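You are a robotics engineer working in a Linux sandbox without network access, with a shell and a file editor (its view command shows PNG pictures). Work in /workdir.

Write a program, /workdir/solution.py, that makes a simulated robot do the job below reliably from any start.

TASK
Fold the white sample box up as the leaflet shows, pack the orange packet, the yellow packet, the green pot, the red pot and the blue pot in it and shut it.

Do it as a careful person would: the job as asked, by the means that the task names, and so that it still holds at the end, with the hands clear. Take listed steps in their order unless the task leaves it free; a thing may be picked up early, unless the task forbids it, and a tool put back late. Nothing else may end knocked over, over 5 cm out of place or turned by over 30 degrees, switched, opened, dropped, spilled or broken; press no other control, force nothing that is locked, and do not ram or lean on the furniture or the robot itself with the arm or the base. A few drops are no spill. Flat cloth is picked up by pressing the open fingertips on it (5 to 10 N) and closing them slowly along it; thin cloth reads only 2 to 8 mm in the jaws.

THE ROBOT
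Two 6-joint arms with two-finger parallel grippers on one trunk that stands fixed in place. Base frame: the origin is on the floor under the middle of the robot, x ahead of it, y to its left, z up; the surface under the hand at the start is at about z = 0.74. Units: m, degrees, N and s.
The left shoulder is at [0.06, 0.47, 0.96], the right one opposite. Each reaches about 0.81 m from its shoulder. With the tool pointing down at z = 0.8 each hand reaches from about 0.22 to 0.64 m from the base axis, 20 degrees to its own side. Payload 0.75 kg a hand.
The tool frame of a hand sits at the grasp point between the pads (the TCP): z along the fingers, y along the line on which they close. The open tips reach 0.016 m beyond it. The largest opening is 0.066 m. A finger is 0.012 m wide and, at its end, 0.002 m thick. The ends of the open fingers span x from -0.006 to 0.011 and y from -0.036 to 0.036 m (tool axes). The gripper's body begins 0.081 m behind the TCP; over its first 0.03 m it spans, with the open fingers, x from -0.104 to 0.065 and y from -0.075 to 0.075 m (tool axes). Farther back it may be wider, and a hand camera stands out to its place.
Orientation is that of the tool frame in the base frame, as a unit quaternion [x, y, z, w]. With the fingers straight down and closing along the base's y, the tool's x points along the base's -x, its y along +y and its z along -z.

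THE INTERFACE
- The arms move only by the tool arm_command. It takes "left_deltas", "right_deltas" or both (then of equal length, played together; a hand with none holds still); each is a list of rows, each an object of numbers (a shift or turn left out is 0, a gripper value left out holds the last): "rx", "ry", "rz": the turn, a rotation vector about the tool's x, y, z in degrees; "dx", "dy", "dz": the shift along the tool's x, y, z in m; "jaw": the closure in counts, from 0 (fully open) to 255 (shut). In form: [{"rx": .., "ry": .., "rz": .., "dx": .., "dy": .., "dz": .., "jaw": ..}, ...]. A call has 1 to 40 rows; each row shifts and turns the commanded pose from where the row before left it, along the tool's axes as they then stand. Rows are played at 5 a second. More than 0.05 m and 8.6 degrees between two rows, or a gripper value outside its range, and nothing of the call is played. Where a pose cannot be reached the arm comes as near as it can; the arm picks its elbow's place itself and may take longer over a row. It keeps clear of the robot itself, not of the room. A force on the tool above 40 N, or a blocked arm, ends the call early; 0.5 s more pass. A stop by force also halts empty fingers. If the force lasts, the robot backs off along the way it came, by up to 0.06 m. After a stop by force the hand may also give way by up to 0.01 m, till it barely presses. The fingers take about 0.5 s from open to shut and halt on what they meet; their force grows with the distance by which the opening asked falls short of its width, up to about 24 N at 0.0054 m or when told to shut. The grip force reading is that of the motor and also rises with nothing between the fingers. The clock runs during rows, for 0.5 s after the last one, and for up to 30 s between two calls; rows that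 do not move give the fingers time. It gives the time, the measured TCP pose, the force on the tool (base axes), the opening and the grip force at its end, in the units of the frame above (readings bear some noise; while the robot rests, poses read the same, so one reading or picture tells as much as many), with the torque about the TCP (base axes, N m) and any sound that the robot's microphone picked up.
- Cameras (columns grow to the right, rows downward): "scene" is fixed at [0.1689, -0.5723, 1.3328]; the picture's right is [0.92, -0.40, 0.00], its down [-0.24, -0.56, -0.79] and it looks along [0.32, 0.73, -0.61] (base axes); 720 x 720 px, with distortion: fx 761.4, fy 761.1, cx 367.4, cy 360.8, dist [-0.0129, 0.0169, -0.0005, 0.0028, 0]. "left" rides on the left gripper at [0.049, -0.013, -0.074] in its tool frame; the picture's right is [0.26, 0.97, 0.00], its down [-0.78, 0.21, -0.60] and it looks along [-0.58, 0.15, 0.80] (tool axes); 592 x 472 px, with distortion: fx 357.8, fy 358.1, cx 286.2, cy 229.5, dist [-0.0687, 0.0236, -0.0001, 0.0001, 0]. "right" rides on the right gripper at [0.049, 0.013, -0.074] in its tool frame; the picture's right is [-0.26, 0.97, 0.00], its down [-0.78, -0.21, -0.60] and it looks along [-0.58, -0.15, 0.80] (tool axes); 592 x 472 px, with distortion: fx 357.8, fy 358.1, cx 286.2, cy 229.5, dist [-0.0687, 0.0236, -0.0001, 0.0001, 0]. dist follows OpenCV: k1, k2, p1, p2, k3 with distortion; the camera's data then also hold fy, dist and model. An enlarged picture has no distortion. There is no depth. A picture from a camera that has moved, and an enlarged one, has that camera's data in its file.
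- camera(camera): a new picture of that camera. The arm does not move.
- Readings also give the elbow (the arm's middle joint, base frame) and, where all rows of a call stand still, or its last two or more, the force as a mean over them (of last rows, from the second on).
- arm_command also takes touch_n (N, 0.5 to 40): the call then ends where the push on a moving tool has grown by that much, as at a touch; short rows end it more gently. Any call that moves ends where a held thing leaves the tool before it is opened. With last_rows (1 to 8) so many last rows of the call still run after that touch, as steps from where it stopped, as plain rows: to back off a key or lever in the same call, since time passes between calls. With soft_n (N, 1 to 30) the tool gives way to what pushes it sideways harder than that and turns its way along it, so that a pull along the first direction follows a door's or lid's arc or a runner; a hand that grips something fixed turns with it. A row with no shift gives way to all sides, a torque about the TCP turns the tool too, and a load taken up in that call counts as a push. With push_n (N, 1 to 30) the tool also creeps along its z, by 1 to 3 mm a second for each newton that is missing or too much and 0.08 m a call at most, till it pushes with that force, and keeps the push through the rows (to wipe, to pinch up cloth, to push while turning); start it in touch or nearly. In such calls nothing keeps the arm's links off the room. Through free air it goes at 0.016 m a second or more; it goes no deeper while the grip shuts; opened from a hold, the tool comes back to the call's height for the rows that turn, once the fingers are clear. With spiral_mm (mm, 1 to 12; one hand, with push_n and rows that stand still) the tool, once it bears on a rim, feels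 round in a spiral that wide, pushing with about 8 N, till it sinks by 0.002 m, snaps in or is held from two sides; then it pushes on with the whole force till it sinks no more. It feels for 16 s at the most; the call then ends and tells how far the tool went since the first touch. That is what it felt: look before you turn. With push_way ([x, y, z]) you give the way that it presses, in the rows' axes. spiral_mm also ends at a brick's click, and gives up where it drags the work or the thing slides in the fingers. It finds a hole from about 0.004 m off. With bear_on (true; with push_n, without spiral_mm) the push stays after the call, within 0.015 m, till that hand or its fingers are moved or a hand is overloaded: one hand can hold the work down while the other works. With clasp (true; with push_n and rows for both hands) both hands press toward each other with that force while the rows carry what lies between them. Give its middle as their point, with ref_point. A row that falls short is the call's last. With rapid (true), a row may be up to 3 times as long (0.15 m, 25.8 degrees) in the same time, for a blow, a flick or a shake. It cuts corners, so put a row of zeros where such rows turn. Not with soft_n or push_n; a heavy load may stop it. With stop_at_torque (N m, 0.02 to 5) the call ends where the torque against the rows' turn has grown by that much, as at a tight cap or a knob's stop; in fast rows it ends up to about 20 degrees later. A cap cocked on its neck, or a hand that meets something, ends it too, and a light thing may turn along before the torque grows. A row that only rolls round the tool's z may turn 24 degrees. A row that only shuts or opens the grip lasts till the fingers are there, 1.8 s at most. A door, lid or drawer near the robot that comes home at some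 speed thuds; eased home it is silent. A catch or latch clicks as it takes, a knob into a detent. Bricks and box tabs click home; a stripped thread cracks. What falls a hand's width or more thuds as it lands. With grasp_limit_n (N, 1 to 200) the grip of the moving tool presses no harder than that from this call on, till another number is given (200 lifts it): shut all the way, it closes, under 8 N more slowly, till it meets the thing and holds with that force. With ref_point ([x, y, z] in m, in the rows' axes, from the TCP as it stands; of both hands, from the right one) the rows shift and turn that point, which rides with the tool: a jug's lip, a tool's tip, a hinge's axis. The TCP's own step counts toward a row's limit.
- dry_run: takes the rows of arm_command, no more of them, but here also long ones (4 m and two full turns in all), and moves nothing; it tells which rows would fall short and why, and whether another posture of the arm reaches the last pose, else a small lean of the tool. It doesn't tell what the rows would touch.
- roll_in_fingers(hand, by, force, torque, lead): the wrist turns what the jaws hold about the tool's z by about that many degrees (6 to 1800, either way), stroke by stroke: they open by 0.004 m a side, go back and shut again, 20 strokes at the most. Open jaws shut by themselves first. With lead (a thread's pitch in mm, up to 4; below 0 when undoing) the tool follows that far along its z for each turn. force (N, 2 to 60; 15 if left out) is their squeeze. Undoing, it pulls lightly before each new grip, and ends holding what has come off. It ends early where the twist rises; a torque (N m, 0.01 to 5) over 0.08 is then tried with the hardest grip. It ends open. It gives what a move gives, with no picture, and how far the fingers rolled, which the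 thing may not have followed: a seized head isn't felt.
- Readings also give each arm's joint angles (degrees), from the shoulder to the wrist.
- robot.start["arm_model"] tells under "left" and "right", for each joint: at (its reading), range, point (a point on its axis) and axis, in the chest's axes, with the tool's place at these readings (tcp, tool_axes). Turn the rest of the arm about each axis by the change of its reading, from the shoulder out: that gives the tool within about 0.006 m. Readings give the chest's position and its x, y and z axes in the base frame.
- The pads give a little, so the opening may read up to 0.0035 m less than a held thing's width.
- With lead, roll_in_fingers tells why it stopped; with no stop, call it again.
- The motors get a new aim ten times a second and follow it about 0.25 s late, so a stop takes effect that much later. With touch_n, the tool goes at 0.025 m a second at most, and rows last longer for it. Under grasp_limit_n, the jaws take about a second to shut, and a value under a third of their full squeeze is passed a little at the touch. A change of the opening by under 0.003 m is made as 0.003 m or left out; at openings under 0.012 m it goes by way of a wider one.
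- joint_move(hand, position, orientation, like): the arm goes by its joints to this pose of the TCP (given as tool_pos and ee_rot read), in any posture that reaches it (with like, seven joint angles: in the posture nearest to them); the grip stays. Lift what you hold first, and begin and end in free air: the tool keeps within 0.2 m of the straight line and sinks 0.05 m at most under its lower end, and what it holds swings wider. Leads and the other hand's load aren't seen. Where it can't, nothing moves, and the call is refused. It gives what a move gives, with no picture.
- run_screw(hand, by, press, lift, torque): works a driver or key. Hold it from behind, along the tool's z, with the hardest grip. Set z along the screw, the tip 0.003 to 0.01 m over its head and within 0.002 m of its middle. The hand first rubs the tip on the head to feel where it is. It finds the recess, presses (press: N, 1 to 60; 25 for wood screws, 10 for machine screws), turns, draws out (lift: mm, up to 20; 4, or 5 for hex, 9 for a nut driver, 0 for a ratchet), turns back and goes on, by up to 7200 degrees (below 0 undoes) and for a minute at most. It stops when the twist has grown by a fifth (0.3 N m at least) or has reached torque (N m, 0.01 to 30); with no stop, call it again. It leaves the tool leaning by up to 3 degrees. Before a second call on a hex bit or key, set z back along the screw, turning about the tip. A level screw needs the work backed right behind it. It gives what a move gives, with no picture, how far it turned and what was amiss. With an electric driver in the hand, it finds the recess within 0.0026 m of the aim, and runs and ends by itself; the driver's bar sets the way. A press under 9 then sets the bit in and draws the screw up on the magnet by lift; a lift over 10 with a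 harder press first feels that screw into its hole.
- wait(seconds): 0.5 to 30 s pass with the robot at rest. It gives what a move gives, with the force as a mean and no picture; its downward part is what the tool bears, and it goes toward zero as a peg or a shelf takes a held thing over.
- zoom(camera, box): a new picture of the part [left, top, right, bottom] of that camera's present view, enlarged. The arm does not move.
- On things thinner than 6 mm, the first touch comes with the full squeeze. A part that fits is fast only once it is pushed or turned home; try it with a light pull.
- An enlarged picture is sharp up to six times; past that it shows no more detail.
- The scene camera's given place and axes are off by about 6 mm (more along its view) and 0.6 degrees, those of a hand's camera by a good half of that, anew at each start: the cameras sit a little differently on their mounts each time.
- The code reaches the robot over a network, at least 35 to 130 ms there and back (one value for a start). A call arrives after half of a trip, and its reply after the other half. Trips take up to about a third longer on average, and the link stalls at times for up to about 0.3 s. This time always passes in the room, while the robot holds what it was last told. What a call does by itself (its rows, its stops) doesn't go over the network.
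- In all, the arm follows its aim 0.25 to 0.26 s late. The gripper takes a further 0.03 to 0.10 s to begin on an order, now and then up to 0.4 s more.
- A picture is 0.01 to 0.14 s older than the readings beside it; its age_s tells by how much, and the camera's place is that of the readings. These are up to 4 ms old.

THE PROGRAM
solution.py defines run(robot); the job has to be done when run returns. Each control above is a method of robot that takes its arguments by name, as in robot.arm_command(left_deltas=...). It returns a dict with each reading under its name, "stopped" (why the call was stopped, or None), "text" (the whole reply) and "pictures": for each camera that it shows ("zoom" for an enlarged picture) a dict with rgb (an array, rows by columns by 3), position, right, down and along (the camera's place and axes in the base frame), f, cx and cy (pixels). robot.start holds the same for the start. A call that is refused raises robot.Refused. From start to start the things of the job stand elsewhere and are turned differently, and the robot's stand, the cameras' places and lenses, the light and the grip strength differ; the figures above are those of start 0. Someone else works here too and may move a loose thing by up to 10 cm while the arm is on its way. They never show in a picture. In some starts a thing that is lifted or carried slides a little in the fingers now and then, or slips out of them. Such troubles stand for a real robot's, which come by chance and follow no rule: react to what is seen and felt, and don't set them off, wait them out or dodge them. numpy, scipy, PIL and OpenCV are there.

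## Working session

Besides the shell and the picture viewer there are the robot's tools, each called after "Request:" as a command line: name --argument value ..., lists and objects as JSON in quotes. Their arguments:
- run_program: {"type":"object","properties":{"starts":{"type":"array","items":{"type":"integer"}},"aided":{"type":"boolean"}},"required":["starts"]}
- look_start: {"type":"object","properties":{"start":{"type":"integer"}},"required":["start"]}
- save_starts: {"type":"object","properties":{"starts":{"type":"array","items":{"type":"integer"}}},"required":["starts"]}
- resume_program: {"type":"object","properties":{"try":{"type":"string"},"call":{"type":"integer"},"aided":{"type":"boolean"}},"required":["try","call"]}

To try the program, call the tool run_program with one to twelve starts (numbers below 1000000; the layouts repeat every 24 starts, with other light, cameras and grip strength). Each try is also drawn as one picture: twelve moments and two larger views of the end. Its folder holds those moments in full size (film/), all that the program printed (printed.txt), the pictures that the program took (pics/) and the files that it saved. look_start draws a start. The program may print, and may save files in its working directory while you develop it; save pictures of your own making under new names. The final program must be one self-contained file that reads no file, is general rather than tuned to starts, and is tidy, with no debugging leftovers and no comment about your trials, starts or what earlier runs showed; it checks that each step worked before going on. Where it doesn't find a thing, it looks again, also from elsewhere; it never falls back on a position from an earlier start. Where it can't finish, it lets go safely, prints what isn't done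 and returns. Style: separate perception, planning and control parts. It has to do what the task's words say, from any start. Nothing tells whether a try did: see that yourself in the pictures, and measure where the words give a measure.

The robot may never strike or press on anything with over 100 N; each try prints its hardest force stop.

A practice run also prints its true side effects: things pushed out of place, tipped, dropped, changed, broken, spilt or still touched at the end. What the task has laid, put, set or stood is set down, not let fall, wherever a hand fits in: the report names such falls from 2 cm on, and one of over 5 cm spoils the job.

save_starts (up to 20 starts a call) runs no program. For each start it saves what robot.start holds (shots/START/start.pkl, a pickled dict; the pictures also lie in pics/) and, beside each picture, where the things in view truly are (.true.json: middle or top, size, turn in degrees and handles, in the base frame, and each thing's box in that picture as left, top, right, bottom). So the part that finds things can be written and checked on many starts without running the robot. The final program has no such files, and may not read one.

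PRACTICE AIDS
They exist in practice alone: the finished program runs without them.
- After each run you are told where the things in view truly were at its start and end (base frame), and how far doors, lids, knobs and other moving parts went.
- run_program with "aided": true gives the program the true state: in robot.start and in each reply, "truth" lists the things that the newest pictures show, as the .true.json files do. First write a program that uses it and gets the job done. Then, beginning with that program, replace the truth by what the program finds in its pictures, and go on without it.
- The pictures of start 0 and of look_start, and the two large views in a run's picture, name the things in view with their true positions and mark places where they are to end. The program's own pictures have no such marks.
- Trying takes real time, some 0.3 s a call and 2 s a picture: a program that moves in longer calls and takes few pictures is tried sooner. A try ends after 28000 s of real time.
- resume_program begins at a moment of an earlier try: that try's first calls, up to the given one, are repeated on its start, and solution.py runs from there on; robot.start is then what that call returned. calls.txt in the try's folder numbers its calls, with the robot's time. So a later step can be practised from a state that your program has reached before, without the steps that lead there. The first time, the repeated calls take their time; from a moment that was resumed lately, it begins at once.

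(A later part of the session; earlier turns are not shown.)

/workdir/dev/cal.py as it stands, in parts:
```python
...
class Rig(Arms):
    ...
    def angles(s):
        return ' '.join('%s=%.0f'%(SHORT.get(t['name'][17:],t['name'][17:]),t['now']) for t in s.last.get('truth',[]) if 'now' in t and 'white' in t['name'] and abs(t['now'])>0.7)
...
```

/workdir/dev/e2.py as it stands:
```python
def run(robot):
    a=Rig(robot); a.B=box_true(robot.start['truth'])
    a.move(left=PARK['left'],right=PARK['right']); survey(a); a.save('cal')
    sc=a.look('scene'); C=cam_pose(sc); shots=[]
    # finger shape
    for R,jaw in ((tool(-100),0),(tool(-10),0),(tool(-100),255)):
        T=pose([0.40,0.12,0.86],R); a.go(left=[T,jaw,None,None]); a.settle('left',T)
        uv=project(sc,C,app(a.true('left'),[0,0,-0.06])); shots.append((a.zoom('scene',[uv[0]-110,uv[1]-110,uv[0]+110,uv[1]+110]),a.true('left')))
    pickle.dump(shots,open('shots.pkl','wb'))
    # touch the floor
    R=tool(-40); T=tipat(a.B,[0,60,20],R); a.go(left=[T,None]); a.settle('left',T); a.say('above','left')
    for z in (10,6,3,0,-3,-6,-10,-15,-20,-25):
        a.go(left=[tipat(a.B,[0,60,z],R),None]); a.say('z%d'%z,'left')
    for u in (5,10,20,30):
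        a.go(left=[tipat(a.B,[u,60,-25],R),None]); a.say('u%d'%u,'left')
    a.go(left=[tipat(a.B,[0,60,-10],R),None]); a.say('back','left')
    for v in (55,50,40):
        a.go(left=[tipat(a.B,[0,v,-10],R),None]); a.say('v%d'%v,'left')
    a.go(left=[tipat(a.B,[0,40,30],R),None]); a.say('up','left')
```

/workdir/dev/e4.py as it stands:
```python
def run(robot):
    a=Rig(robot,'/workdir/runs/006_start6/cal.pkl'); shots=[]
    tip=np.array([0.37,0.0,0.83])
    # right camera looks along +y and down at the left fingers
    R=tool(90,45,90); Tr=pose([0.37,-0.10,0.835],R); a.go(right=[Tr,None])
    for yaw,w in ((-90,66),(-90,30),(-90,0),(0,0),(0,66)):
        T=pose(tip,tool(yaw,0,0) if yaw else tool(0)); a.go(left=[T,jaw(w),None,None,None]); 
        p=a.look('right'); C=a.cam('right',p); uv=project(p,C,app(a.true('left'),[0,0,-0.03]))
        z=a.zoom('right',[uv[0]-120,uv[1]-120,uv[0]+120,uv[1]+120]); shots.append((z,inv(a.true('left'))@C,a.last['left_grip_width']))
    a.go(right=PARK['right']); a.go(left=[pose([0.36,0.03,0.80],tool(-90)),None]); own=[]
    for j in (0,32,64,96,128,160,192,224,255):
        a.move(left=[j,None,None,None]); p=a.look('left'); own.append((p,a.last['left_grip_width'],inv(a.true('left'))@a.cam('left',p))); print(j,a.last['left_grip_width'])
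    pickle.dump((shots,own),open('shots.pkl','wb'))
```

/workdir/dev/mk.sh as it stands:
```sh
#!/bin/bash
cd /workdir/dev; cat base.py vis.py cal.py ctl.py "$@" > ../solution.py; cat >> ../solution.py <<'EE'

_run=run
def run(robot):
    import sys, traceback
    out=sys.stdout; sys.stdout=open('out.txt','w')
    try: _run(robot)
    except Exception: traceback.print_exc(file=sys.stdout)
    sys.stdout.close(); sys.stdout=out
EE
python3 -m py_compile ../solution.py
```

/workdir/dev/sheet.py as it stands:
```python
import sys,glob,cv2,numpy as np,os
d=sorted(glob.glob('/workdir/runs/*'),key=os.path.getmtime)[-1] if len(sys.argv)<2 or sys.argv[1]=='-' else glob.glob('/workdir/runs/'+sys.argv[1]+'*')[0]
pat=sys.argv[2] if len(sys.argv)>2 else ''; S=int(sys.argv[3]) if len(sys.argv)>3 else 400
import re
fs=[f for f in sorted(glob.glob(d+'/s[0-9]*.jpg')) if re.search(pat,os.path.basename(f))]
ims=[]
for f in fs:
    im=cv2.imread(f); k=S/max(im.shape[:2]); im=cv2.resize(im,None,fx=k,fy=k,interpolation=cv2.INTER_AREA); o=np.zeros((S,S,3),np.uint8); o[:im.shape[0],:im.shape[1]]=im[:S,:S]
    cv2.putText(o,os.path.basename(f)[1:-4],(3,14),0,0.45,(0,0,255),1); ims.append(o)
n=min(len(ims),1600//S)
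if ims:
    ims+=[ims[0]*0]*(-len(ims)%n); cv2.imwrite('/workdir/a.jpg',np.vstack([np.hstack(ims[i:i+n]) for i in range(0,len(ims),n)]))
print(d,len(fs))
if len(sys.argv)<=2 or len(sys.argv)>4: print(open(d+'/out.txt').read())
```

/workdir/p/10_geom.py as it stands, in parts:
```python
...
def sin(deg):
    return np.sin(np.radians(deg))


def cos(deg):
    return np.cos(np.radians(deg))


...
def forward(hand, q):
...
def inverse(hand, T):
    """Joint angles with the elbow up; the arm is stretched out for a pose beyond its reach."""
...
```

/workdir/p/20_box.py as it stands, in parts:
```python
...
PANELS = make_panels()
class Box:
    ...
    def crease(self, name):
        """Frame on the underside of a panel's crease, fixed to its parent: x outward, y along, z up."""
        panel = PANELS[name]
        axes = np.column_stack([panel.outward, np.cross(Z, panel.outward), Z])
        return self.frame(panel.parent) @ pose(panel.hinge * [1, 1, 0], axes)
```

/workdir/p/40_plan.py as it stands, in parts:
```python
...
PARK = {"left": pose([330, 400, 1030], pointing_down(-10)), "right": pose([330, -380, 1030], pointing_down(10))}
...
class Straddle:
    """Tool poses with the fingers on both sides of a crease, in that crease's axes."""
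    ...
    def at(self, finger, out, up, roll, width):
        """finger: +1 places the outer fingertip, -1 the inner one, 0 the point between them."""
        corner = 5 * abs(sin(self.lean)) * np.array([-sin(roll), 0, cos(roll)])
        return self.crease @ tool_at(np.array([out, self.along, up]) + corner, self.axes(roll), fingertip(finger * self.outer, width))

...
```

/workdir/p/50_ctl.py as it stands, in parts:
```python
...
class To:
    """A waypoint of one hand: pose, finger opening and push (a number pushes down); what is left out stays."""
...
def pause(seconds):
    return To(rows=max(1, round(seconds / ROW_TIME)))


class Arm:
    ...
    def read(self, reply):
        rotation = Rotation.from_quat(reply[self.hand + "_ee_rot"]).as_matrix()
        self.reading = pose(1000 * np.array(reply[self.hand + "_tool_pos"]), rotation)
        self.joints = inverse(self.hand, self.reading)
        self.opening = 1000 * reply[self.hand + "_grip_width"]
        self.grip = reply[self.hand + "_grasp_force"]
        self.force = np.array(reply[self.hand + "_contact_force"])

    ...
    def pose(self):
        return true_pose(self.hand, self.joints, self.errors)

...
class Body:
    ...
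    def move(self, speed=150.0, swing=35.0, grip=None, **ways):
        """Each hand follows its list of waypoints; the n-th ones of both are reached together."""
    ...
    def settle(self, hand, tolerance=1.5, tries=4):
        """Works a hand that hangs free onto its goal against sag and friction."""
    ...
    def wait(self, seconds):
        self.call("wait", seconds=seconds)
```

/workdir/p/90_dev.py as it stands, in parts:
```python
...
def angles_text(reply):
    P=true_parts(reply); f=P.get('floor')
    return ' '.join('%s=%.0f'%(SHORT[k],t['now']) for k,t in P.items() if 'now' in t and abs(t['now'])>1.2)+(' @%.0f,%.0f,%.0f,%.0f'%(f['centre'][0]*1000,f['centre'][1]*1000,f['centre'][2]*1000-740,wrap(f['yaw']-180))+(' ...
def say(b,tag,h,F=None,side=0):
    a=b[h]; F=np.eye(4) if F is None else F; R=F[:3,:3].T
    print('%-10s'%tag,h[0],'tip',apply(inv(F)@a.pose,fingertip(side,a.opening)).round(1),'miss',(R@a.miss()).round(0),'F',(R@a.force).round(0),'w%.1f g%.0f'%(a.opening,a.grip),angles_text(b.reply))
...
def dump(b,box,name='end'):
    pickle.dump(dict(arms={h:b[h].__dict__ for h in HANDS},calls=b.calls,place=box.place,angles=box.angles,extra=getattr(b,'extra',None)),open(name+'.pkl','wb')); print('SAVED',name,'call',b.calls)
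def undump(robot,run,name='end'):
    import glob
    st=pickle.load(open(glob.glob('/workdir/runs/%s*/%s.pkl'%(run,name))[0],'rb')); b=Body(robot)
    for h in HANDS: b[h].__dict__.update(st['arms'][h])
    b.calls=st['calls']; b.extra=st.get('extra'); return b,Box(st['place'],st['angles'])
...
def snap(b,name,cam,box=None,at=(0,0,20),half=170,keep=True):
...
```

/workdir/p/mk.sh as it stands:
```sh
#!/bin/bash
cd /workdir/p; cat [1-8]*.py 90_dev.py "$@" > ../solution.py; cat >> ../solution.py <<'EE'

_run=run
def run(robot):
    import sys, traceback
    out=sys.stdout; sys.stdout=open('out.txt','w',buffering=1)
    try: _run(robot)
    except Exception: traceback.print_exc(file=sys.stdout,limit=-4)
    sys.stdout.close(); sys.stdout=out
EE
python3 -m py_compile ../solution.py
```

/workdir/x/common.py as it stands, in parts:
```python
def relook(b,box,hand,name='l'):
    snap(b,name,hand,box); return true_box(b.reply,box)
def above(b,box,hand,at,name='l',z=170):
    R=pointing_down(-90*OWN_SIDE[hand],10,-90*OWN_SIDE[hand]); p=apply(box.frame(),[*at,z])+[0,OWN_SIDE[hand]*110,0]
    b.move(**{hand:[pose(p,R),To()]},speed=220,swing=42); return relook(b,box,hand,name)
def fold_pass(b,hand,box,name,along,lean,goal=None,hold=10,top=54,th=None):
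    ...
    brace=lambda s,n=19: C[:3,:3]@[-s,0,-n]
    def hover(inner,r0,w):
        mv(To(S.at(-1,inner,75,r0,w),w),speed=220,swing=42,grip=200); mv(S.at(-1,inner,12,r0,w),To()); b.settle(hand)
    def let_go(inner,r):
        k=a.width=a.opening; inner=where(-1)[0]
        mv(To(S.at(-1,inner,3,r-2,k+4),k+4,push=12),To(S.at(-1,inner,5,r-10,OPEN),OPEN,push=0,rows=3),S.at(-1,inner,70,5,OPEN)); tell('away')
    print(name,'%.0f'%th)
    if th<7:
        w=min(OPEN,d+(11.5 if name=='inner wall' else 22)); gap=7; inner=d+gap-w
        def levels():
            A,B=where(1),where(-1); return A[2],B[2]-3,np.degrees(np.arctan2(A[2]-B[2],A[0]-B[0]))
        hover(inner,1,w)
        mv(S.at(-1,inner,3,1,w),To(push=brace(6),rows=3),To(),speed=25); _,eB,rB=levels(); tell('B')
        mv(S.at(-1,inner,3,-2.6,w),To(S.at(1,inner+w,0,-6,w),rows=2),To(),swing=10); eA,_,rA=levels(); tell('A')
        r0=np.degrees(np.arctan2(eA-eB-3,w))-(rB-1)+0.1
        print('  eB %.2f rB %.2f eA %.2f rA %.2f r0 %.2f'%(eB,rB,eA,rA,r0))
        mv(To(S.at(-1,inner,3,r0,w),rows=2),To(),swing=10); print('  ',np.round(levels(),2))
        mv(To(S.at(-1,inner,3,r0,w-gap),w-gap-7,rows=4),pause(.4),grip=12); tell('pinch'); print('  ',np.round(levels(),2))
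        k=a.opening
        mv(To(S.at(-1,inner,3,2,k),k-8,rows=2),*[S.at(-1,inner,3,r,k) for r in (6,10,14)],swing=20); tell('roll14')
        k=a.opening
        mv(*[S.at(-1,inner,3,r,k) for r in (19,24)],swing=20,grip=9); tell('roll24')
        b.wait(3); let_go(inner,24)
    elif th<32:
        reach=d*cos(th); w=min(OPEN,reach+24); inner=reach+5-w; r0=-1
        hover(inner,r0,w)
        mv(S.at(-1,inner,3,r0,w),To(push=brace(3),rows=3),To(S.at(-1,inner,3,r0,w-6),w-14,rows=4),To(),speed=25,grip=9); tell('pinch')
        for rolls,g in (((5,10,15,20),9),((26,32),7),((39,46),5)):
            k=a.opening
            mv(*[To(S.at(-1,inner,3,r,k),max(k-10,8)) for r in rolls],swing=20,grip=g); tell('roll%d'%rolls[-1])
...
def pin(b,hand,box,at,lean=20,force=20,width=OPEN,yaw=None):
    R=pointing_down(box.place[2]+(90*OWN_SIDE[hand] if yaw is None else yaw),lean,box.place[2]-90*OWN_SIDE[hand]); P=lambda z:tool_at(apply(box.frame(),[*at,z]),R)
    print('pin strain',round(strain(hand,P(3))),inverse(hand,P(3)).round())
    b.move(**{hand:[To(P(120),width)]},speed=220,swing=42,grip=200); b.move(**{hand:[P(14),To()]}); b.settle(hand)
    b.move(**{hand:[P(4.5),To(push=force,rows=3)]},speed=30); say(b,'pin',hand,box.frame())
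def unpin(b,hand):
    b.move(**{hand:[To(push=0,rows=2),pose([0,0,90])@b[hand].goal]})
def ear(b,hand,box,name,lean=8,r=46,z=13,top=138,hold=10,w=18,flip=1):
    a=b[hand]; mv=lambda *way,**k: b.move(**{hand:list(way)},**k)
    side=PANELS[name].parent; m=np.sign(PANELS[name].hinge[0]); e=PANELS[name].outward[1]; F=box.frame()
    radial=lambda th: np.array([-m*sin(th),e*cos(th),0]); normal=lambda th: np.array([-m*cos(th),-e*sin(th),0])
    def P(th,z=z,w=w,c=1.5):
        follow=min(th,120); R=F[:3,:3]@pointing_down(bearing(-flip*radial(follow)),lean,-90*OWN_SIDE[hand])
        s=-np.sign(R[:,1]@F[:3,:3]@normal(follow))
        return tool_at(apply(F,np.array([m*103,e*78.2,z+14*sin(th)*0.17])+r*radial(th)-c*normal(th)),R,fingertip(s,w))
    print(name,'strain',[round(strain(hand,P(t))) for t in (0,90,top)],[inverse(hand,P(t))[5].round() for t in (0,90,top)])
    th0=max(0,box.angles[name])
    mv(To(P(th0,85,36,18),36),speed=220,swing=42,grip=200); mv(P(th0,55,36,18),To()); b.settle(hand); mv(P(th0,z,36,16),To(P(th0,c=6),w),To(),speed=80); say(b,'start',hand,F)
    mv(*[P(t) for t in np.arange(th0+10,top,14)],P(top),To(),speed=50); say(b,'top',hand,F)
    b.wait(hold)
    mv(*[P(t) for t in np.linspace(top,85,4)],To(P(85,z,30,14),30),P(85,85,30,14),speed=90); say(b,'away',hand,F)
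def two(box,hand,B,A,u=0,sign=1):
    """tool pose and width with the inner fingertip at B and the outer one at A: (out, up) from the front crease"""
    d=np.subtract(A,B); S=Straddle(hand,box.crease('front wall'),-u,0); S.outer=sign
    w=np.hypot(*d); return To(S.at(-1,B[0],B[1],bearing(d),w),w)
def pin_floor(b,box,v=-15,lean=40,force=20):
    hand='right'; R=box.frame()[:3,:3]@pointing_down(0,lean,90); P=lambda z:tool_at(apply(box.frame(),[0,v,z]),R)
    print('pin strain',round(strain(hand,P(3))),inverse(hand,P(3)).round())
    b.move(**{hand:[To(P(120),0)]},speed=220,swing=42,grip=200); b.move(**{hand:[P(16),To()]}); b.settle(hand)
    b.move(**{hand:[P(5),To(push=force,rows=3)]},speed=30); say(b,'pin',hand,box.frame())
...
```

View /workdir/a.jpg

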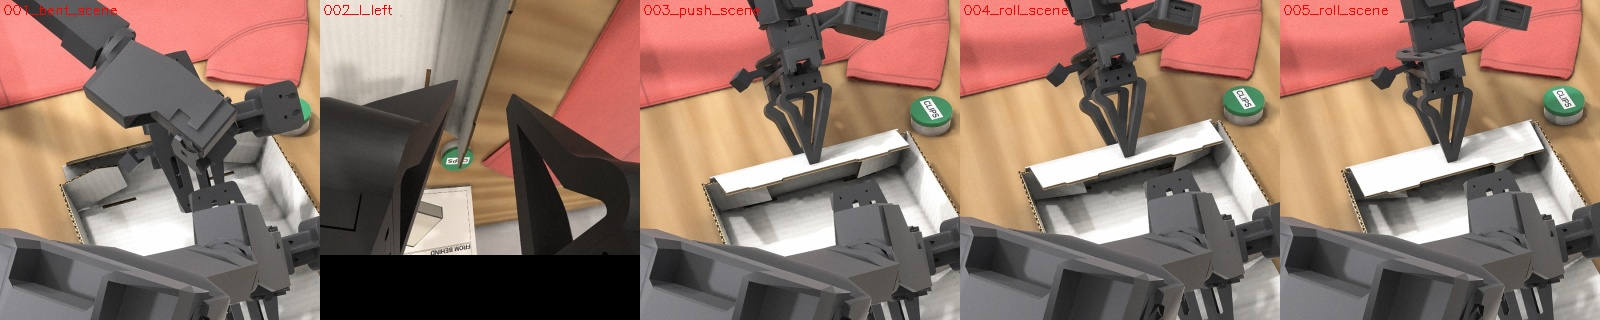

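```bash
cd /workdir; sed -i "s/(11.5 if name=='inner wall' else 22)/(5.5 if name=='inner wall' else 22)/; s/for r in (19,24)\]/for r in ((20,28) if name=='inner wall' else (19,24))]/" x/common.py
cat > x/e9.py <<'E'
def chain(fw,wt,iw,d,off=0.0):
    e=lambda t: np.array([cos(t),sin(t)])
    return np.array([0,1.5])+48.1*e(fw)+6.8*e(fw+wt)+d*e(fw+wt+iw)+off*e(fw+wt+iw-90)
def roll_in(b,box,h='left'):
    mv=lambda *way,**k: b.move(left=list(way),**k)
    S=Straddle(h,box.crease('front wall'),0,0); C=S.crease
    fw,wt,iw=[box.angles[k] for k in ('front wall','wall top','inner wall')]
    B=lambda fw,wt,iw,d=35,off=3.5: S.at(-1,*chain(fw,wt,iw,d,off),-45,51)
    mv(To(B(fw,wt,iw,75,30),51),B(fw,wt,iw,35,18),To()); b.settle(h)
    for k in ((fw+3,wt,iw+3),(66,10,52),(74,14,64),(77,17,78)):
        mv(B(*k),To(),speed=60); say(b,'push',h,C,-S.outer)
    snap(b,'push','scene',box,(0,100,30))
    for k in ((78,20,90),(79,20,104),(81,22,118),(85,35,120),(88,55,108),(90,75,95)):
        mv(two(box,h,chain(*k,35,3.5),(1.5+20*cos(k[0]),21)),To(),speed=40); say(b,'roll',h,C,-S.outer); snap(b,'roll','scene',box,(0,80,30))
    mv(To(width=0),pause(1),grip=200); say(b,'squeeze',h,C,-S.outer); snap(b,'squeeze','scene',box,(0,80,30)); dump(b,box,'squeezed')
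    mv(To(width=30,rows=3),pause(1),pose([0,0,70])@b[h].goal); say(b,'away',h,C,-S.outer); snap(b,'end','scene',box,(0,80,30))
    box=relook(b,box,h); dump(b,box)
def run(robot):
    b,box=undump(robot,'032','ears'); h='left'; mv=lambda *way,**k: b.move(left=list(way),**k)
    fold_pass(b,h,box,'inner wall',0,0); box=above(b,box,h,(0,100)); print(angles_text(b.reply)); dump(b,box,'gap')
    if box.angles['inner wall']<8: return
    S=Straddle(h,box.crease('front wall'),0,0); C=S.crease; w=24; r0=-42
    A=lambda o,u,r=r0: S.at(1,o,u,r,w)
    H=lambda *k,d=25: S.at(0,*chain(*k,d),sum(k)-90,0)
    mv(To(A(116,90),w),speed=220,swing=42,grip=200)
    pin_floor(b,box,v=-45)
    mv(A(116,12),To()); b.settle(h); mv(A(108,5),To(),speed=30); say(b,'down',h,C,S.outer)
    mv(A(96,5),A(84,6),A(77,13),A(*chain(14,10,20,23,1.5)),To(),speed=40); say(b,'under',h,C,S.outer)
    mv(To(H(18,10,20),0,rows=4),pause(.6),grip=24); say(b,'pinch',h,C,0)
    if b[h].opening<1: return
    mv(*[H(fw,10,22) for fw in (30,45,60,75,86)],To(),swing=25,speed=80); say(b,'up',h,C,0); b.wait(3)
    for way in (((70,10,32),(55,12,44)),((42,14,60),(33,16,78))):
        mv(*[H(*k) for k in way],To(),swing=25,speed=60); say(b,'bend',h,C,0)
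    b.wait(4)
    mv(H(46,5,45),To(width=30,rows=2),H(46,5,45,d=80),To(),speed=70,grip=200); say(b,'away',h,C,0)
    box=relook(b,box,h); dump(b,box,'creased')
    roll_in(b,box)
E
cd p; ./mk.sh ../x/common.py ../x/e9.py
```

```text
(no output)
```

Request:
resume_program --try "032_start6" --call 195 --aided true

```text
start 6: the program ran to its end; ended at 466 s after 48 calls; force stops 1, the hardest at 42 N; side effects: sample box front is still touched; sample box inner is still touched; picture: runs/039_start6/film.png
truly, at the start (base frame, m): white sample box middle [0.389, 0.011, 0.741], turned -177.0 degrees; orange packet middle [0.598, -0.048, 0.75], turned -99.0 degrees; white sample box inside top [0.389, 0.01, 0.743], turned -177.0 degrees; yellow packet middle [0.607, -0.196, 0.75], turned -97.0 degrees; green pot middle [0.554, 0.194, 0.75], turned -89.0 degrees; red pot middle [0.6, 0.108, 0.75], turned -102.0 degrees; blue pot middle [0.596, 0.031, 0.75], turned -80.0 degrees; white sample box wall top middle [0.382, 0.144, 0.741], turned to -0.0 degrees (shut 90.0, open 0.0); white sample box inner wall middle [0.38, 0.171, 0.741], turned to 0.0 degrees (shut 90.0, open 0.0); white sample box front wall middle [0.383, 0.117, 0.741], turned to -0.0 degrees (shut 90.0, open 0.0); white sample box right front ear middle [0.258, 0.112, 0.741], turned to -0.0 degrees (shut 90.0, open 0.0); white sample box back wall middle [0.395, -0.094, 0.741], turned to -0.0 degrees (shut 90.0, open 0.0); white sample box right back ear middle [0.27, -0.101, 0.741], turned to 0.0 degrees (shut 90.0, open 0.0); white sample box lid middle [0.401, -0.195, 0.741], turned to 0.0 degrees (shut 90.0, open 0.0); white sample box right lid wing middle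 [0.286, -0.204, 0.741], turned to 0.0 degrees (shut 90.0, open 0.0); white sample box right side middle [0.264, 0.004, 0.741], turned to 0.0 degrees (shut 90.0, open 0.0)
truly, at the end (base frame, m): white sample box middle [0.39, 0.063, 0.741], turned 180.0 degrees; orange packet middle [0.598, -0.048, 0.75], turned -99.0 degrees; white sample box inside top [0.39, 0.062, 0.743], turned 180.0 degrees; yellow packet middle [0.607, -0.196, 0.75], turned -97.0 degrees; green pot middle [0.555, 0.194, 0.75], turned -89.0 degrees; red pot middle [0.6, 0.108, 0.75], turned -102.0 degrees; blue pot middle [0.596, 0.031, 0.75], turned -80.0 degrees; white sample box wall top middle [0.391, 0.143, 0.793], turned to 9.2 degrees (shut 90.0, open 0.0); white sample box inner wall middle [0.391, 0.118, 0.795], turned to 82.6 degrees (shut 90.0, open 0.0); white sample box front wall middle [0.391, 0.144, 0.766], turned to 91.9 degrees (shut 90.0, open 0.0); white sample box back wall middle [0.39, -0.042, 0.742], turned to 0.0 degrees (shut 90.0, open 0.0); white sample box left front ear middle [0.469, 0.136, 0.771], turned to 98.9 degrees (shut 90.0, open 0.0); white sample box right back ear middle [0.309, -0.021, 0.77], turned to 76.1 degrees (shut 90.0, open 0.0); white sample box left back ear middle [0.471, -0.024, 0.77], turned to 72.3 degrees (shut 90.0, open 0.0); white sample box right front ear middle [0.313, 0.138, 0.771], turned to 98.6 degrees (shut 90.0, open 0.0); white sample box right side middle [0.284, 0.064, 0.765], turned to 78.9 degrees (shut 90.0, open 0.0)
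truly, parts that move: white sample box wall top turns from 90 (shut) to 0 (open) degrees: -0 at the start, -0 to 13.5 on the way, 9.2 at the end; white sample box inner wall turns from 90 (shut) to 0 (open) degrees: 0 at the start, 0 to 82.6 on the way, 82.6 at the end; white sample box front wall turns from 90 (shut) to 0 (open) degrees: -0 at the start, -0.1 to 92 on the way, 91.9 at the end; white sample box right front ear turns from 90 (shut) to 0 (open) degrees: -0 at the start, -0 to 98.6 on the way, 98.6 at the end; white sample box back wall turns from 90 (shut) to 0 (open) degrees: -0 at the start, -0 to -0 on the way, 0 at the end; white sample box right back ear turns from 90 (shut) to 0 (open) degrees: 0 at the start, 0 to 76.2 on the way, 76.1 at the end; white sample box lid turns from 90 (shut) to 0 (open) degrees: 0 at the start, 0 to 0 on the way, -0 at the end; white sample box right lid wing turns from 90 (shut) to 0 (open) degrees: 0 at the start, 0 to 0.9 on the way, 0.9 at the end
```

```bash
cd /workdir; python3 dev/sheet.py - '' 320 1 | sed 's/ENB=76//; s/EFB=72//'
```

```text
/workdir/runs/039_start6 6
inner wall -0
B          l tip [1.  0.8 3. ] miss [ 0. -1. -0.] F [ 6.  0. 26.] w52.8 g0 ENF=87 EFF=84 SN=76 SF=72   @390,70,2,0
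A          l tip [1.4 3.1 4.6] miss [ 1. -3.  0.] F [ 3. -6. 14.] w51.9 g2 ENF=87 EFF=84 SN=76 SF=72   @389,68,2,0
  eB -0.04 rB 1.26 eA -0.03 rA -5.06 r0 -3.42
   [-0.02 -0.29 -3.09]
pinch      l tip [0.8 2.  2.8] miss [ 1. -2. -0.] F [11.  5. 24.] w45.6 g12 ENF=87 EFF=84 SN=76 SF=72   @389,68,2,0
   [ 0.6  -0.22 -2.74]
roll14     l tip [0.4 2.1 3.3] miss [ 1. -2. -0.] F [11.  5. 24.] w45.3 g11 IW=14 WT=3 ENF=87 EFF=84 SN=76 SF=72   @389,68,2,0
roll24     l tip [-2.3  1.   3.6] miss [ 4. -1. -0.] F [11.  4. 26.] w44.7 g9 IW=27 WT=4 ENF=87 EFF=84 SN=76 SF=72   @389,65,2,-1
away       l tip [-1.9 -2.1 69.1] miss [-0.  2.  1.] F [-2. -3. -1.] w66.0 g0 IW=10 EFF=84 ENF=87 SF=72 SN=76   @390,62,2,-1
IW=10 ENF=87 EFF=84 SN=76 SF=72 @390,62,2,-1
SAVED gap call 208
pin strain -50 [46. 48. 85. 62. 30. -4.]
pin        r tip [ -1.5 -45.5   4.6] miss [2. 0. 0.] F [-2. -6. 33.] w0.0 g23   IW=10 SN=76 SF=72 @390,63,1,-1
down       l tip [107.5  -0.7   5.9] miss [ 0.  1. -1.] F [1. 3. 2.] w24.0 g0 IW=10   SN=76 SF=72 EFF=84 @390,63,1,-1
under      l tip [73.2 -2.1 28.9] miss [-2.  2.  2.] F [ 1. -1. -5.] w24.3 g1 IW=18 WT=7 FW=16   EFF=84 ENF=87 SN=76 @390,63,1,-1
pinch      l tip [67.6 -0.1 37.9] miss [1. 0. 0.] F [-5. -5. -1.] w2.1 g20 IW=18 WT=7 FW=22   EFF=84 ENF=87 SN=76 @390,63,1,0
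up         l tip [-7.8 -0.8 74. ] miss [-1.  1.  5.] F [ 9.  6. -3.] w2.1 g20 IW=19 WT=7 FW=92   EFF=95 ENF=96 SN=76 @390,64,1,0
bend       l tip [19.  -0.7 71. ] miss [ 2.  1. -0.] F [-6. -6.  2.] w2.4 g21 IW=31 WT=12 FW=66   EFF=84 ENF=87 SN=76 @390,64,1,0
bend       l tip [30.2 -0.8 56.3] miss [-0.  1. -3.] F [7. 8. 8.] w2.1 g21 IW=70 WT=14 FW=44  EFF=84 ENF=87  SN=76 @390,64,1,0
away       l tip [ 32.   -3.3 118.6] miss [-2.  3.  2.] F [ 0. -0. -2.] w29.7 g0 IW=40   FW=50 SN=76 SF=72 EFF=84 @390,64,1,0
SAVED creased call 227
push       l tip [33.8 -2.6 82.8] miss [-2.  2. -2.] F [1. 3. 2.] w51.3 g0 IW=40 FW=55 EFF=84 ENF=87 SN=76 SF=72 WF=1 @390,64,1,0
push       l tip [ 5.7 -3.6 83.3] miss [-3.  3. -2.] F [2. 3. 2.] w51.3 g0 IW=42 WT=2 FW=74 EFF=84 ENF=87 SN=76 SF=72 WF=1 @390,64,1,0
push       l tip [-14.8  -4.2  77.3] miss [-1.  4. -3.] F [2. 2. 2.] w51.3 g0 WT=4 IW=52 FW=84 EFF=87 ENF=88 SN=76 SF=72 WF=1 @390,64,1,0
push       l tip [-25.   -4.3  68.8] miss [ 1.  4. -5.] F [3. 4. 6.] w51.9 g2 WT=7 IW=63 FW=88 EFF=95 ENF=91 SN=76 SF=73 WF=1 @390,64,1,0
roll       l tip [-29.2  -4.6  63.4] miss [ 3.  5. -9.] F [ 4.  4. 13.] w47.1 g5 WT=8 IW=69 FW=92 EFF=102 ENF=96  SN=77 SF=75 @390,64,1,0
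roll       l tip [-28.3  -5.7  60.8] miss [  2.   6. -15.] F [ 7.  7. 12.] w40.2 g3 WT=10 IW=70 FW=92 EFF=103 ENF=98  SN=77 SF=76 @390,64,1,0
roll       l tip [-26.7  -6.7  58. ] miss [  3.   7. -22.] F [10. 10. 21.] w33.3 g8 WT=10 IW=76 FW=92 EFF=104  ENF=98 SN=78 SF=77 @390,64,1,0
   TEXT 243 ['stops so far: 1, the hardest at 42 N', 'stopped in row 3 (left hand): the force on the tool passed its limit at 42 N (the readings are from after the stop); the commanded pose is now the measured one']
Traceback (most recent call last):
  File "solution.py", line 612, in run
    roll_in(b,box)
    ~~~~~~~^^^^^^^
  File "solution.py", line 589, in roll_in
    mv(two(box,h,chain(*k,35,3.5),(1.5+20*cos(k[0]),21)),To(),speed=40); say(b,'roll',h,C,-S.outer); snap(b,'roll','scene',box,(0,80,30))
    ~~^^^^^^^^^^^^^^^^^^^^^^^^^^^^^^^^^^^^^^^^^^^^^^^^^^^^^^^^^^^^^^^^^
  File "solution.py", line 580, in <lambda>
    mv=lambda *way,**k: b.move(left=list(way),**k)
                        ~~~~~~^^^^^^^^^^^^^^^^^^^^
  File "solution.py", line 388, in move
    raise Setback(reply["stopped"] or "a pose was out of reach")
<run_path>.Setback: stopped in row 3 (left hand): the force on the tool passed its limit at 42 N (the readings are from after the stop); the commanded pose is now the measured one
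```

```bash
cd /workdir; for r in runs/0{1,2}*; do n=$(grep -c wait $r/calls.txt); f=$r/out.txt; [ -f $f ] || f=$r/printed.txt; if grep -qi -E "held|hold|wait" $f; then echo "== $r $n"; grep -i -E -A1 "held|hold|wait" $f | cut -c1-150 | head -8; fi; done | head -70; cat x/e2.py | head -20; ls runs/029_start6 runs/030_start6 | head -40
```

```text
== runs/019_start6 12
held tip [-90.8  49.4  16.2] err [-3.  5. -7.] F [-3.8, 3.9, 1.2] w 2.4 13.5  SN=131 ([0.389, -0.017, 0.745], -178.0, 2) 
   TEXT 151 ["left joints allow a turn about the tool's z of: [140.0, -200.0]"]
--
held tip [-84.5  52.4  22.3] err [ 4.  3. -9.] F [-5.5, 6.4, 1.4] w 2.1 17.6  SN=134 ([0.385, -0.015, 0.744], -178.0, 1) 
   TEXT 159 ["left joints allow a turn about the tool's z of: [160.0, -190.0]"]
--
held tip [-81.7  53.   20.4] err [ 1.  2. -7.] F [-1.8, 1.8, 0.9] w 2.4 17.8  SN=135 ([0.383, -0.015, 0.742], -177.0, 0) 
   TEXT 167 ["left joints allow a turn about the tool's z of: [160.0, -190.0]"]
== runs/022_start6 2
held       l tip [-19.4  36.9  16.3] miss [-2. -2. -1.] F [ 0. -0.  1.] w0.0 g19 SF=7 @374,78,2,3
away       l tip [ 4.5 33.1 80.6] miss [-1.  2.  1.] F [ 1.  0. -2.] w30.0 g0 SF=7 @374,78,2,3
== runs/027_start6 1
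   TEXT 56 ['stopped in row 2 (left hand): the held thing left the tool; the commanded pose is now the measured one']
Traceback (most recent call last):
--
<run_path>.Setback: stopped in row 2 (left hand): the held thing left the tool; the commanded pose is now the measured one
== runs/029_start6 11
held       l tip [-16.1  46.9  15.8] miss [-4. -2. -1.] F [ 1. -1.  6.] w2.7 g20 SF=135 SN=3 @353,77,7,3 tilt3
moved      l tip [ 2.9 45.1 24. ] miss [-1.  0. -1.] F [ 2. -0. -3.] w2.1 g18 SF=80 EFB=-1 SN=1 @394,70,12,0 tilt4
--
held       l tip [76.1 60.8 32.3] miss [-10.  -8.  -8.] F [0. 2. 4.] w0.0 g26 EFF=-2 SF=136 EFB=-2 ENB=1 @459,69,1,-1
away       l tip [ 69.  105.3  82.9] miss [-1.  1.  2.] F [ 0. -0. -4.] w0.0 g26 ENB=1 SF=81 @458,70,1,-1
--
held       l tip [-64.   54.1  25.2] miss [-2. -1. -1.] F [-2.  1.  1.] w0.0 g26 ENB=1 SF=81 @458,70,1,-1
away       l tip [-67.2 107.2  86.1] miss [-1. -1. -1.] F [-0. -0. -2.] w0.0 g26 ENB=1 SF=81 @458,70,1,-1
def run(robot):
    b,box=undump(robot,'022','drag')
    for h in HANDS: b[h].push=np.zeros(3)
    for h,name,at,kw in (('left','far side',(60,0),{}),('left','inner wall',(0,100),dict(side=0)),('right','far wing',(0,-200),dict(side=6,limit=15)),('right','near wing',(0,-200),dict(side=12,limit=15)),('right','flap',(0,-200),{})):
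        if name=='far wing': b.move(left=[PARK['left']],speed=220)
        box=above(b,box,h,at)
        try: edge_test(b,h,box,name,35 if name=='far side' else 0,0,**kw)
        except Setback as e:
            print('SETBACK',str(e)[:80]); b.move(**{h:[To(pose([0,0,60])@b[h].goal,OPEN)]})
    dump(b,box)
runs/029_start6:
calls.txt
ear1.pkl
end.pkl
far.pkl
film
film.png
joints.txt
out.txt
pics
printed.txt
s001_l_left.jpg
s002_l_left.jpg
s003_l_left.jpg
s004_l_left.jpg
s005_l_left.jpg
s006_l_left.jpg
s007_l_left.jpg
s008_l_left.jpg
s009_l_left.jpg
s010_l_left.jpg
s011_ear_right.jpg
s012_l_left.jpg
s013_ear_right.jpg
s014_l_left.jpg
sides.pkl
solution.py
v001_l.pkl
v002_l.pkl
v003_l.pkl
v004_l.pkl
v005_l.pkl
v006_l.pkl
v007_l.pkl
v008_l.pkl
v009_l.pkl
v010_l.pkl
v011_ear.pkl
v012_l.pkl
v013_ear.pkl
```

```bash
cd /workdir; grep -v TEXT runs/019_start6/out.txt | cut -c1-140 | grep -E "held|rest|back|away|top" | head -20; grep -n "wait\|hold" runs/019_start6/solution.py | tail -8 | cut -c1-220; grep -n SAVED runs/029_start6/out.txt runs/030_start6/out.txt; grep -E "^(near|far) side|^[A-Z]+=" runs/030_start6/out.txt | head; sed -n '/^def run/,/^_run/p' runs/030_start6/solution.py | head -20
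```

```text
top tip [-91.2  49.8  16.1] err [-3.  5. -7.] F [-5.8, 6.0, 1.2] w 2.4 13.1  SN=131 ([0.388, -0.017, 0.745], -178.0, 2) 
held tip [-90.8  49.4  16.2] err [-3.  5. -7.] F [-3.8, 3.9, 1.2] w 2.4 13.5  SN=131 ([0.389, -0.017, 0.745], -178.0, 2) 
away tip [-99.6  54.1  79.3] err [-2.  1. -7.] F [0.0, -0.6, -2.6] w 65.7 0.0  SN=77 ([0.388, -0.013, 0.742], -178.0, 0) 
top tip [-84.4  52.6  22.2] err [ 4.  2. -9.] F [-5.7, 6.2, 1.6] w 2.1 16.8  SN=134 ([0.385, -0.015, 0.744], -178.0, 1) 
held tip [-84.5  52.4  22.3] err [ 4.  3. -9.] F [-5.5, 6.4, 1.4] w 2.1 17.6  SN=134 ([0.385, -0.015, 0.744], -178.0, 1) 
away tip [-110.1   51.    87. ] err [11.  4. -2.] F [0.9, 0.0, -2.7] w 66.0 0.0  SN=79 ([0.385, -0.015, 0.742], -177.0, 0) 
top tip [-81.7  53.2  20.7] err [ 1.  2. -8.] F [-5.3, 5.7, 2.4] w 2.1 16.9  SN=135 ([0.383, -0.015, 0.742], -177.0, 0) 
held tip [-81.7  53.   20.4] err [ 1.  2. -7.] F [-1.8, 1.8, 0.9] w 2.4 17.8  SN=135 ([0.383, -0.015, 0.742], -177.0, 0) 
away tip [-109.5   50.9   86.9] err [10.  4. -2.] F [0.9, 0.7, -1.7] w 65.7 0.0  SN=80 ([0.383, -0.016, 0.742], -177.0, 0) 
away tip [-104.2   49.7  139.9] err [  4.   5. -55.] F [0.2, -0.3, -1.6] w 65.7 0.1  SN=80 ([0.383, -0.016, 0.742], -177.0, 0) 
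273:        a.last=robot.wait(seconds=n); a.calls+=1
274:    for top,hold,r in ((135,15,12),(145,0.5,25),(145,15,25)):
279:        idle(hold); a.say('held',h)
runs/029_start6/out.txt:18:SAVED far call 84
runs/029_start6/out.txt:43:SAVED sides call 152
runs/029_start6/out.txt:55:SAVED ear1 call 172
runs/029_start6/out.txt:65:SAVED end call 185
runs/030_start6/out.txt:24:SAVED sides call 122
near side 1
near side 13
near side 37
def run(robot):
    b,box=undump(robot,'029','far')
    goal=box.changed(place=(395,70,0))
    box=fold_flat(b,'left',box,'near side',-45,0,goal)
    dump(b,box,'sides')
    b.move(left=[PARK['left']],speed=220)
    box=above(b,box,'right',(0,-200))
    for name in ('far wing','near wing','flap'):
        fold_pass(b,'right',box,name,0,0);  box=above(b,box,'right',(0,-200))

_run=run
def run(robot):
    import sys, traceback
    out=sys.stdout; sys.stdout=open('out.txt','w',buffering=1)
    try: _run(robot)
    except Exception: traceback.print_exc(file=sys.stdout,limit=-4)
    sys.stdout.close(); sys.stdout=out
```

```bash
cd /workdir; cat x/e4.py | head -12; python3 - <<'E'
s=open('x/common.py').read()
i=s.index('def chain(')
s=s[:i]+'''def chain(fw,wt,iw,d,off=0.0):
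    e=lambda t: np.array([cos(t),sin(t)])
    return np.array([0,1.5])+48.1*e(fw)+6.8*e(fw+wt)+d*e(fw+wt+iw)+off*e(fw+wt+iw-90)
def nudge(b,hand,box,name,along):
    S=Straddle(hand,box.crease(name),along,0); mv=lambda *way,**k: b.move(**{hand:list(way)},**k); w=40
    mv(To(S.at(1,26,80,0,w),w),speed=220,swing=42); mv(S.at(1,26,55,0,w),To()); b.settle(hand)
    mv(S.at(1,24,32,0,w),S.at(1,-1,32,0,w),To(),speed=40); say(b,'nudge',hand,S.crease,S.outer)
    mv(S.at(1,18,34,0,w),S.at(1,22,80,0,w),speed=50); say(b,'away',hand,S.crease,S.outer)
'''
open('x/common.py','w').write(s)
E
cat > x/e10.py <<'E'
def run(robot):
    b,box=undump(robot,'030','sides')
    pin(b,'left',box,(0,110),yaw=90)
    ear(b,'right',box,'far back ear',lean=15,top=134,hold=4)
    ear(b,'right',box,'near back ear',top=130,hold=4); box=above(b,box,'right',(0,-100))
    unpin(b,'left'); b.move(left=[PARK['left']],speed=220,swing=42)
    pin(b,'right',box,(0,-110))
    ear(b,'left',box,'far front ear',top=122,hold=4); ear(b,'left',box,'near front ear',top=122,hold=4)
    nudge(b,'left',box,'near side',-45); nudge(b,'left',box,'far side',45)
    unpin(b,'right'); b.move(right=[PARK['right']],speed=220,swing=42); box=above(b,box,'left',(0,100)); dump(b,box,'ears')
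    PANELS['wall top'].depth=53.8
    fold_pass(b,'left',box,'wall top',0,0); box=above(b,box,'left',(0,100))
    fold_pass(b,'left',box,'wall top',0,0,th=8); box=above(b,box,'left',(0,100)); print(angles_text(b.reply)); dump(b,box)
E
cd p; ./mk.sh ../x/common.py ../x/e10.py
```

```text
def run(robot):
    b,box=undump(robot,'030','sides')
    pin(b,'right',box,(0,-110),yaw=90)
    ear(b,'left',box,'far front ear'); box=above(b,box,'left',(0,100)); dump(b,box,'ear1')
    ear(b,'left',box,'near front ear'); box=above(b,box,'left',(0,100)); dump(b,box)
```

Request:
resume_program --try "030_start6" --call 122 --aided true

```text
start 6: the program ran to its end; ended at 298 s after 29 calls; force stops 0; side effects: none; picture: runs/040_start6/film.png
truly, at the start (base frame, m): white sample box middle [0.389, 0.011, 0.741], turned -177.0 degrees; orange packet middle [0.598, -0.048, 0.75], turned -99.0 degrees; white sample box inside top [0.389, 0.01, 0.743], turned -177.0 degrees; yellow packet middle [0.607, -0.196, 0.75], turned -97.0 degrees; green pot middle [0.554, 0.194, 0.75], turned -89.0 degrees; red pot middle [0.6, 0.108, 0.75], turned -102.0 degrees; blue pot middle [0.596, 0.031, 0.75], turned -80.0 degrees; white sample box wall top middle [0.382, 0.144, 0.741], turned to -0.0 degrees (shut 90.0, open 0.0); white sample box inner wall middle [0.38, 0.171, 0.741], turned to 0.0 degrees (shut 90.0, open 0.0); white sample box front wall middle [0.383, 0.117, 0.741], turned to -0.0 degrees (shut 90.0, open 0.0); white sample box right front ear middle [0.258, 0.112, 0.741], turned to -0.0 degrees (shut 90.0, open 0.0); white sample box back wall middle [0.395, -0.094, 0.741], turned to -0.0 degrees (shut 90.0, open 0.0); white sample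 box right back ear middle [0.27, -0.101, 0.741], turned to 0.0 degrees (shut 90.0, open 0.0); white sample box lid middle [0.401, -0.195, 0.741], turned to 0.0 degrees (shut 90.0, open 0.0); white sample box right lid wing middle [0.286, -0.204, 0.741], turned to 0.0 degrees (shut 90.0, open 0.0); white sample box right side middle [0.264, 0.004, 0.741], turned to 0.0 degrees (shut 90.0, open 0.0)
truly, at the end (base frame, m): white sample box middle [0.39, 0.07, 0.742], turned 180.0 degrees; orange packet middle [0.598, -0.048, 0.75], turned -99.0 degrees; white sample box inside top [0.39, 0.068, 0.743], turned 180.0 degrees; yellow packet middle [0.607, -0.196, 0.75], turned -97.0 degrees; green pot middle [0.555, 0.194, 0.75], turned -89.0 degrees; red pot middle [0.6, 0.108, 0.75], turned -102.0 degrees; blue pot middle [0.596, 0.031, 0.75], turned -80.0 degrees; white sample box back wall middle [0.389, -0.036, 0.742], turned to 0.0 degrees (shut 90.0, open 0.0); white sample box right back ear middle [0.307, -0.016, 0.771], turned to 72.1 degrees (shut 90.0, open 0.0); white sample box lid middle [0.388, -0.137, 0.741], turned to -0.0 degrees (shut 90.0, open 0.0); white sample box left back ear middle [0.475, -0.019, 0.772], turned to 69.3 degrees (shut 90.0, open 0.0); white sample box right lid wing middle [0.273, -0.139, 0.742], turned to 0.9 degrees (shut 90.0, open 0.0); white sample box left lid wing middle [0.504, -0.141, 0.742], turned to 1.4 degrees (shut 90.0, open 0.0); white sample box lid flap middle [0.388, -0.233, 0.742], turned to 0.1 degrees (shut 90.0, open 0.0); white sample box right side middle [0.283, 0.07, 0.765], turned to 77.1 degrees (shut 90.0, open 0.0); white sample box left side middle [0.499, 0.069, 0.764], turned to 70.9 degrees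 (shut 90.0, open 0.0)
truly, parts that move: white sample box wall top turns from 90 (shut) to 0 (open) degrees: -0 at the start, -0 to 0.2 on the way, 0.2 at the end; white sample box inner wall turns from 90 (shut) to 0 (open) degrees: 0 at the start, 0 to 0 on the way, -0 at the end; white sample box front wall turns from 90 (shut) to 0 (open) degrees: -0 at the start, -0 to 0.1 on the way, -0 at the end; white sample box right front ear turns from 90 (shut) to 0 (open) degrees: -0 at the start, -1.2 to -0 on the way, -1.2 at the end; white sample box back wall turns from 90 (shut) to 0 (open) degrees: -0 at the start, -0 to -0 on the way, 0 at the end; white sample box right back ear turns from 90 (shut) to 0 (open) degrees: 0 at the start, 0 to 72.1 on the way, 72.1 at the end; white sample box lid turns from 90 (shut) to 0 (open) degrees: 0 at the start, 0 to 0 on the way, -0 at the end; white sample box right lid wing turns from 90 (shut) to 0 (open) degrees: 0 at the start, 0 to 0.9 on the way, 0.9 at the end
```

```bash
cd /workdir; python3 dev/sheet.py - '' 320 1 | cut -c1-170
```

```text
/workdir/runs/040_start6 1
pin strain -98 [-33.  32. 110. -34.  31. -94.]
pin        l tip [ -0.4 109.3   4.9] miss [ 0.  1. -0.] F [ 3. -4. 20.] w63.9 g0 SN=80 SF=79 @390,69,2,0
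far back ear strain [-22, -13, 20] [np.float64(-55.0), np.float64(42.0), np.float64(75.0)]
start      r tip [ 100.5 -126.3   16.4] miss [-0.  2. -3.] F [3. 2. 1.] w17.7 g0 WF=1 SF=79 SN=80 @390,69,2,0
top        r tip [ 72.9 -43.2  15.3] miss [0. 3. 1.] F [-7. -8.  1.] w18.0 g0 SF=71 SN=80 WF=1 @390,69,2,0
away       r tip [ 56.4 -87.1  84.9] miss [1. 5. 6.] F [ 0.  1. -3.] w29.7 g0 SF=71 SN=80 WF=1 @390,69,2,0
near back ear strain [-85, -57, -46] [np.float64(-35.0), np.float64(-124.0), np.float64(-151.0)]
start      r tip [ -99.5 -125.8   13.8] miss [-0.  2. -1.] F [-1. -2.  1.] w17.7 g0 SN=80 SF=71 @390,69,2,0
top        r tip [-66.5 -43.7  17. ] miss [-5.  2. -1.] F [-3. -5.  0.] w18.0 g1 SN=78 SF=71 @390,69,1,0
away       r tip [-57.6 -84.   85.9] miss [1. 3. 4.] F [ 0. -0. -2.] w29.7 g0 SN=77 SF=71 @390,69,2,0
pin strain -64 [ 47.  44.  86.  22.  38. 121.]
   TEXT 151 ['right hand out of reach, approached as far as the arm can: row 16 (row 16: joint 6 at its end (1 is at the shoulder); short by 0.001 m and 3.0 degrees)']
Traceback (most recent call last):
  File "solution.py", line 598, in run
    try: _run(robot)
         ~~~~^^^^^^^
  File "solution.py", line 586, in run
    pin(b,'right',box,(0,-110))
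    ~~~^^^^^^^^^^^^^^^^^^^^^^^^
  File "solution.py", line 545, in pin
    b.move(**{hand:[To(P(120),width)]},speed=220,swing=42,grip=200); b.move(**{hand:[P(14),To()]}); b.settle(hand)
    ~~~~~~^^^^^^^^^^^^^^^^^^^^^^^^^^^^^^^^^^^^^^^^^^^^^^^^^^^^^^^^^
  File "solution.py", line 388, in move
    raise Setback(reply["stopped"] or "a pose was out of reach")
<run_path>.Setback: a pose was out of reach
```

```bash
cd /workdir; cat >> x/common.py <<'E'
def travel(b,hand,goal,width=None):
    start=b[hand].goal; q0,q1=inverse(hand,start),inverse(hand,goal)
    n=int(np.ceil(max(np.abs(q1-q0).max()/60,1)))
    way=[To(pose(start[:3,3]*(1-s)+goal[:3,3]*s,forward(hand,q0+s*(q1-q0))[:3,:3])) for s in np.arange(1,n)/n]
    b.move(**{hand:way+[To(goal,width)]},speed=220,swing=42,grip=200)
E
python3 - <<'E'
import re
s=open('x/common.py').read()
s=s.replace("b.move(**{hand:[pose(p,R),To()]},speed=220,swing=42); return","travel(b,hand,pose(p,R)); return")
s=s.replace("b.move(**{hand:[To(P(120),width)]},speed=220,swing=42,grip=200);","travel(b,hand,P(120),width);")
s=s.replace("b.move(**{hand:[To(P(120),0)]},speed=220,swing=42,grip=200);","travel(b,hand,P(120),0);")
s=s.replace("mv(To(P(th0,85,36,18),36),speed=220,swing=42,grip=200);","travel(b,hand,P(th0,85,36,18),36);")
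s=s.replace("mv(To(S.at(1,26,80,0,w),w),speed=220,swing=42);","travel(b,hand,S.at(1,26,80,0,w),w);")
s=s.replace("mv(To(S.at(-1,inner,75,r0,w),w),speed=220,swing=42,grip=200);","travel(b,hand,S.at(-1,inner,75,r0,w),w);")
open('x/common.py','w').write(s)
s=open('x/e10.py').read()
s=s.replace("b.move(right=[PARK['right']],speed=220,swing=42)","travel(b,'right',PARK['right'])").replace("b.move(left=[PARK['left']],speed=220,swing=42)","travel(b,'left',PARK['left'])")
open('x/e10.py','w').write(s)
E
cd p; ./mk.sh ../x/common.py ../x/e10.py
```

```text
(no output)
```

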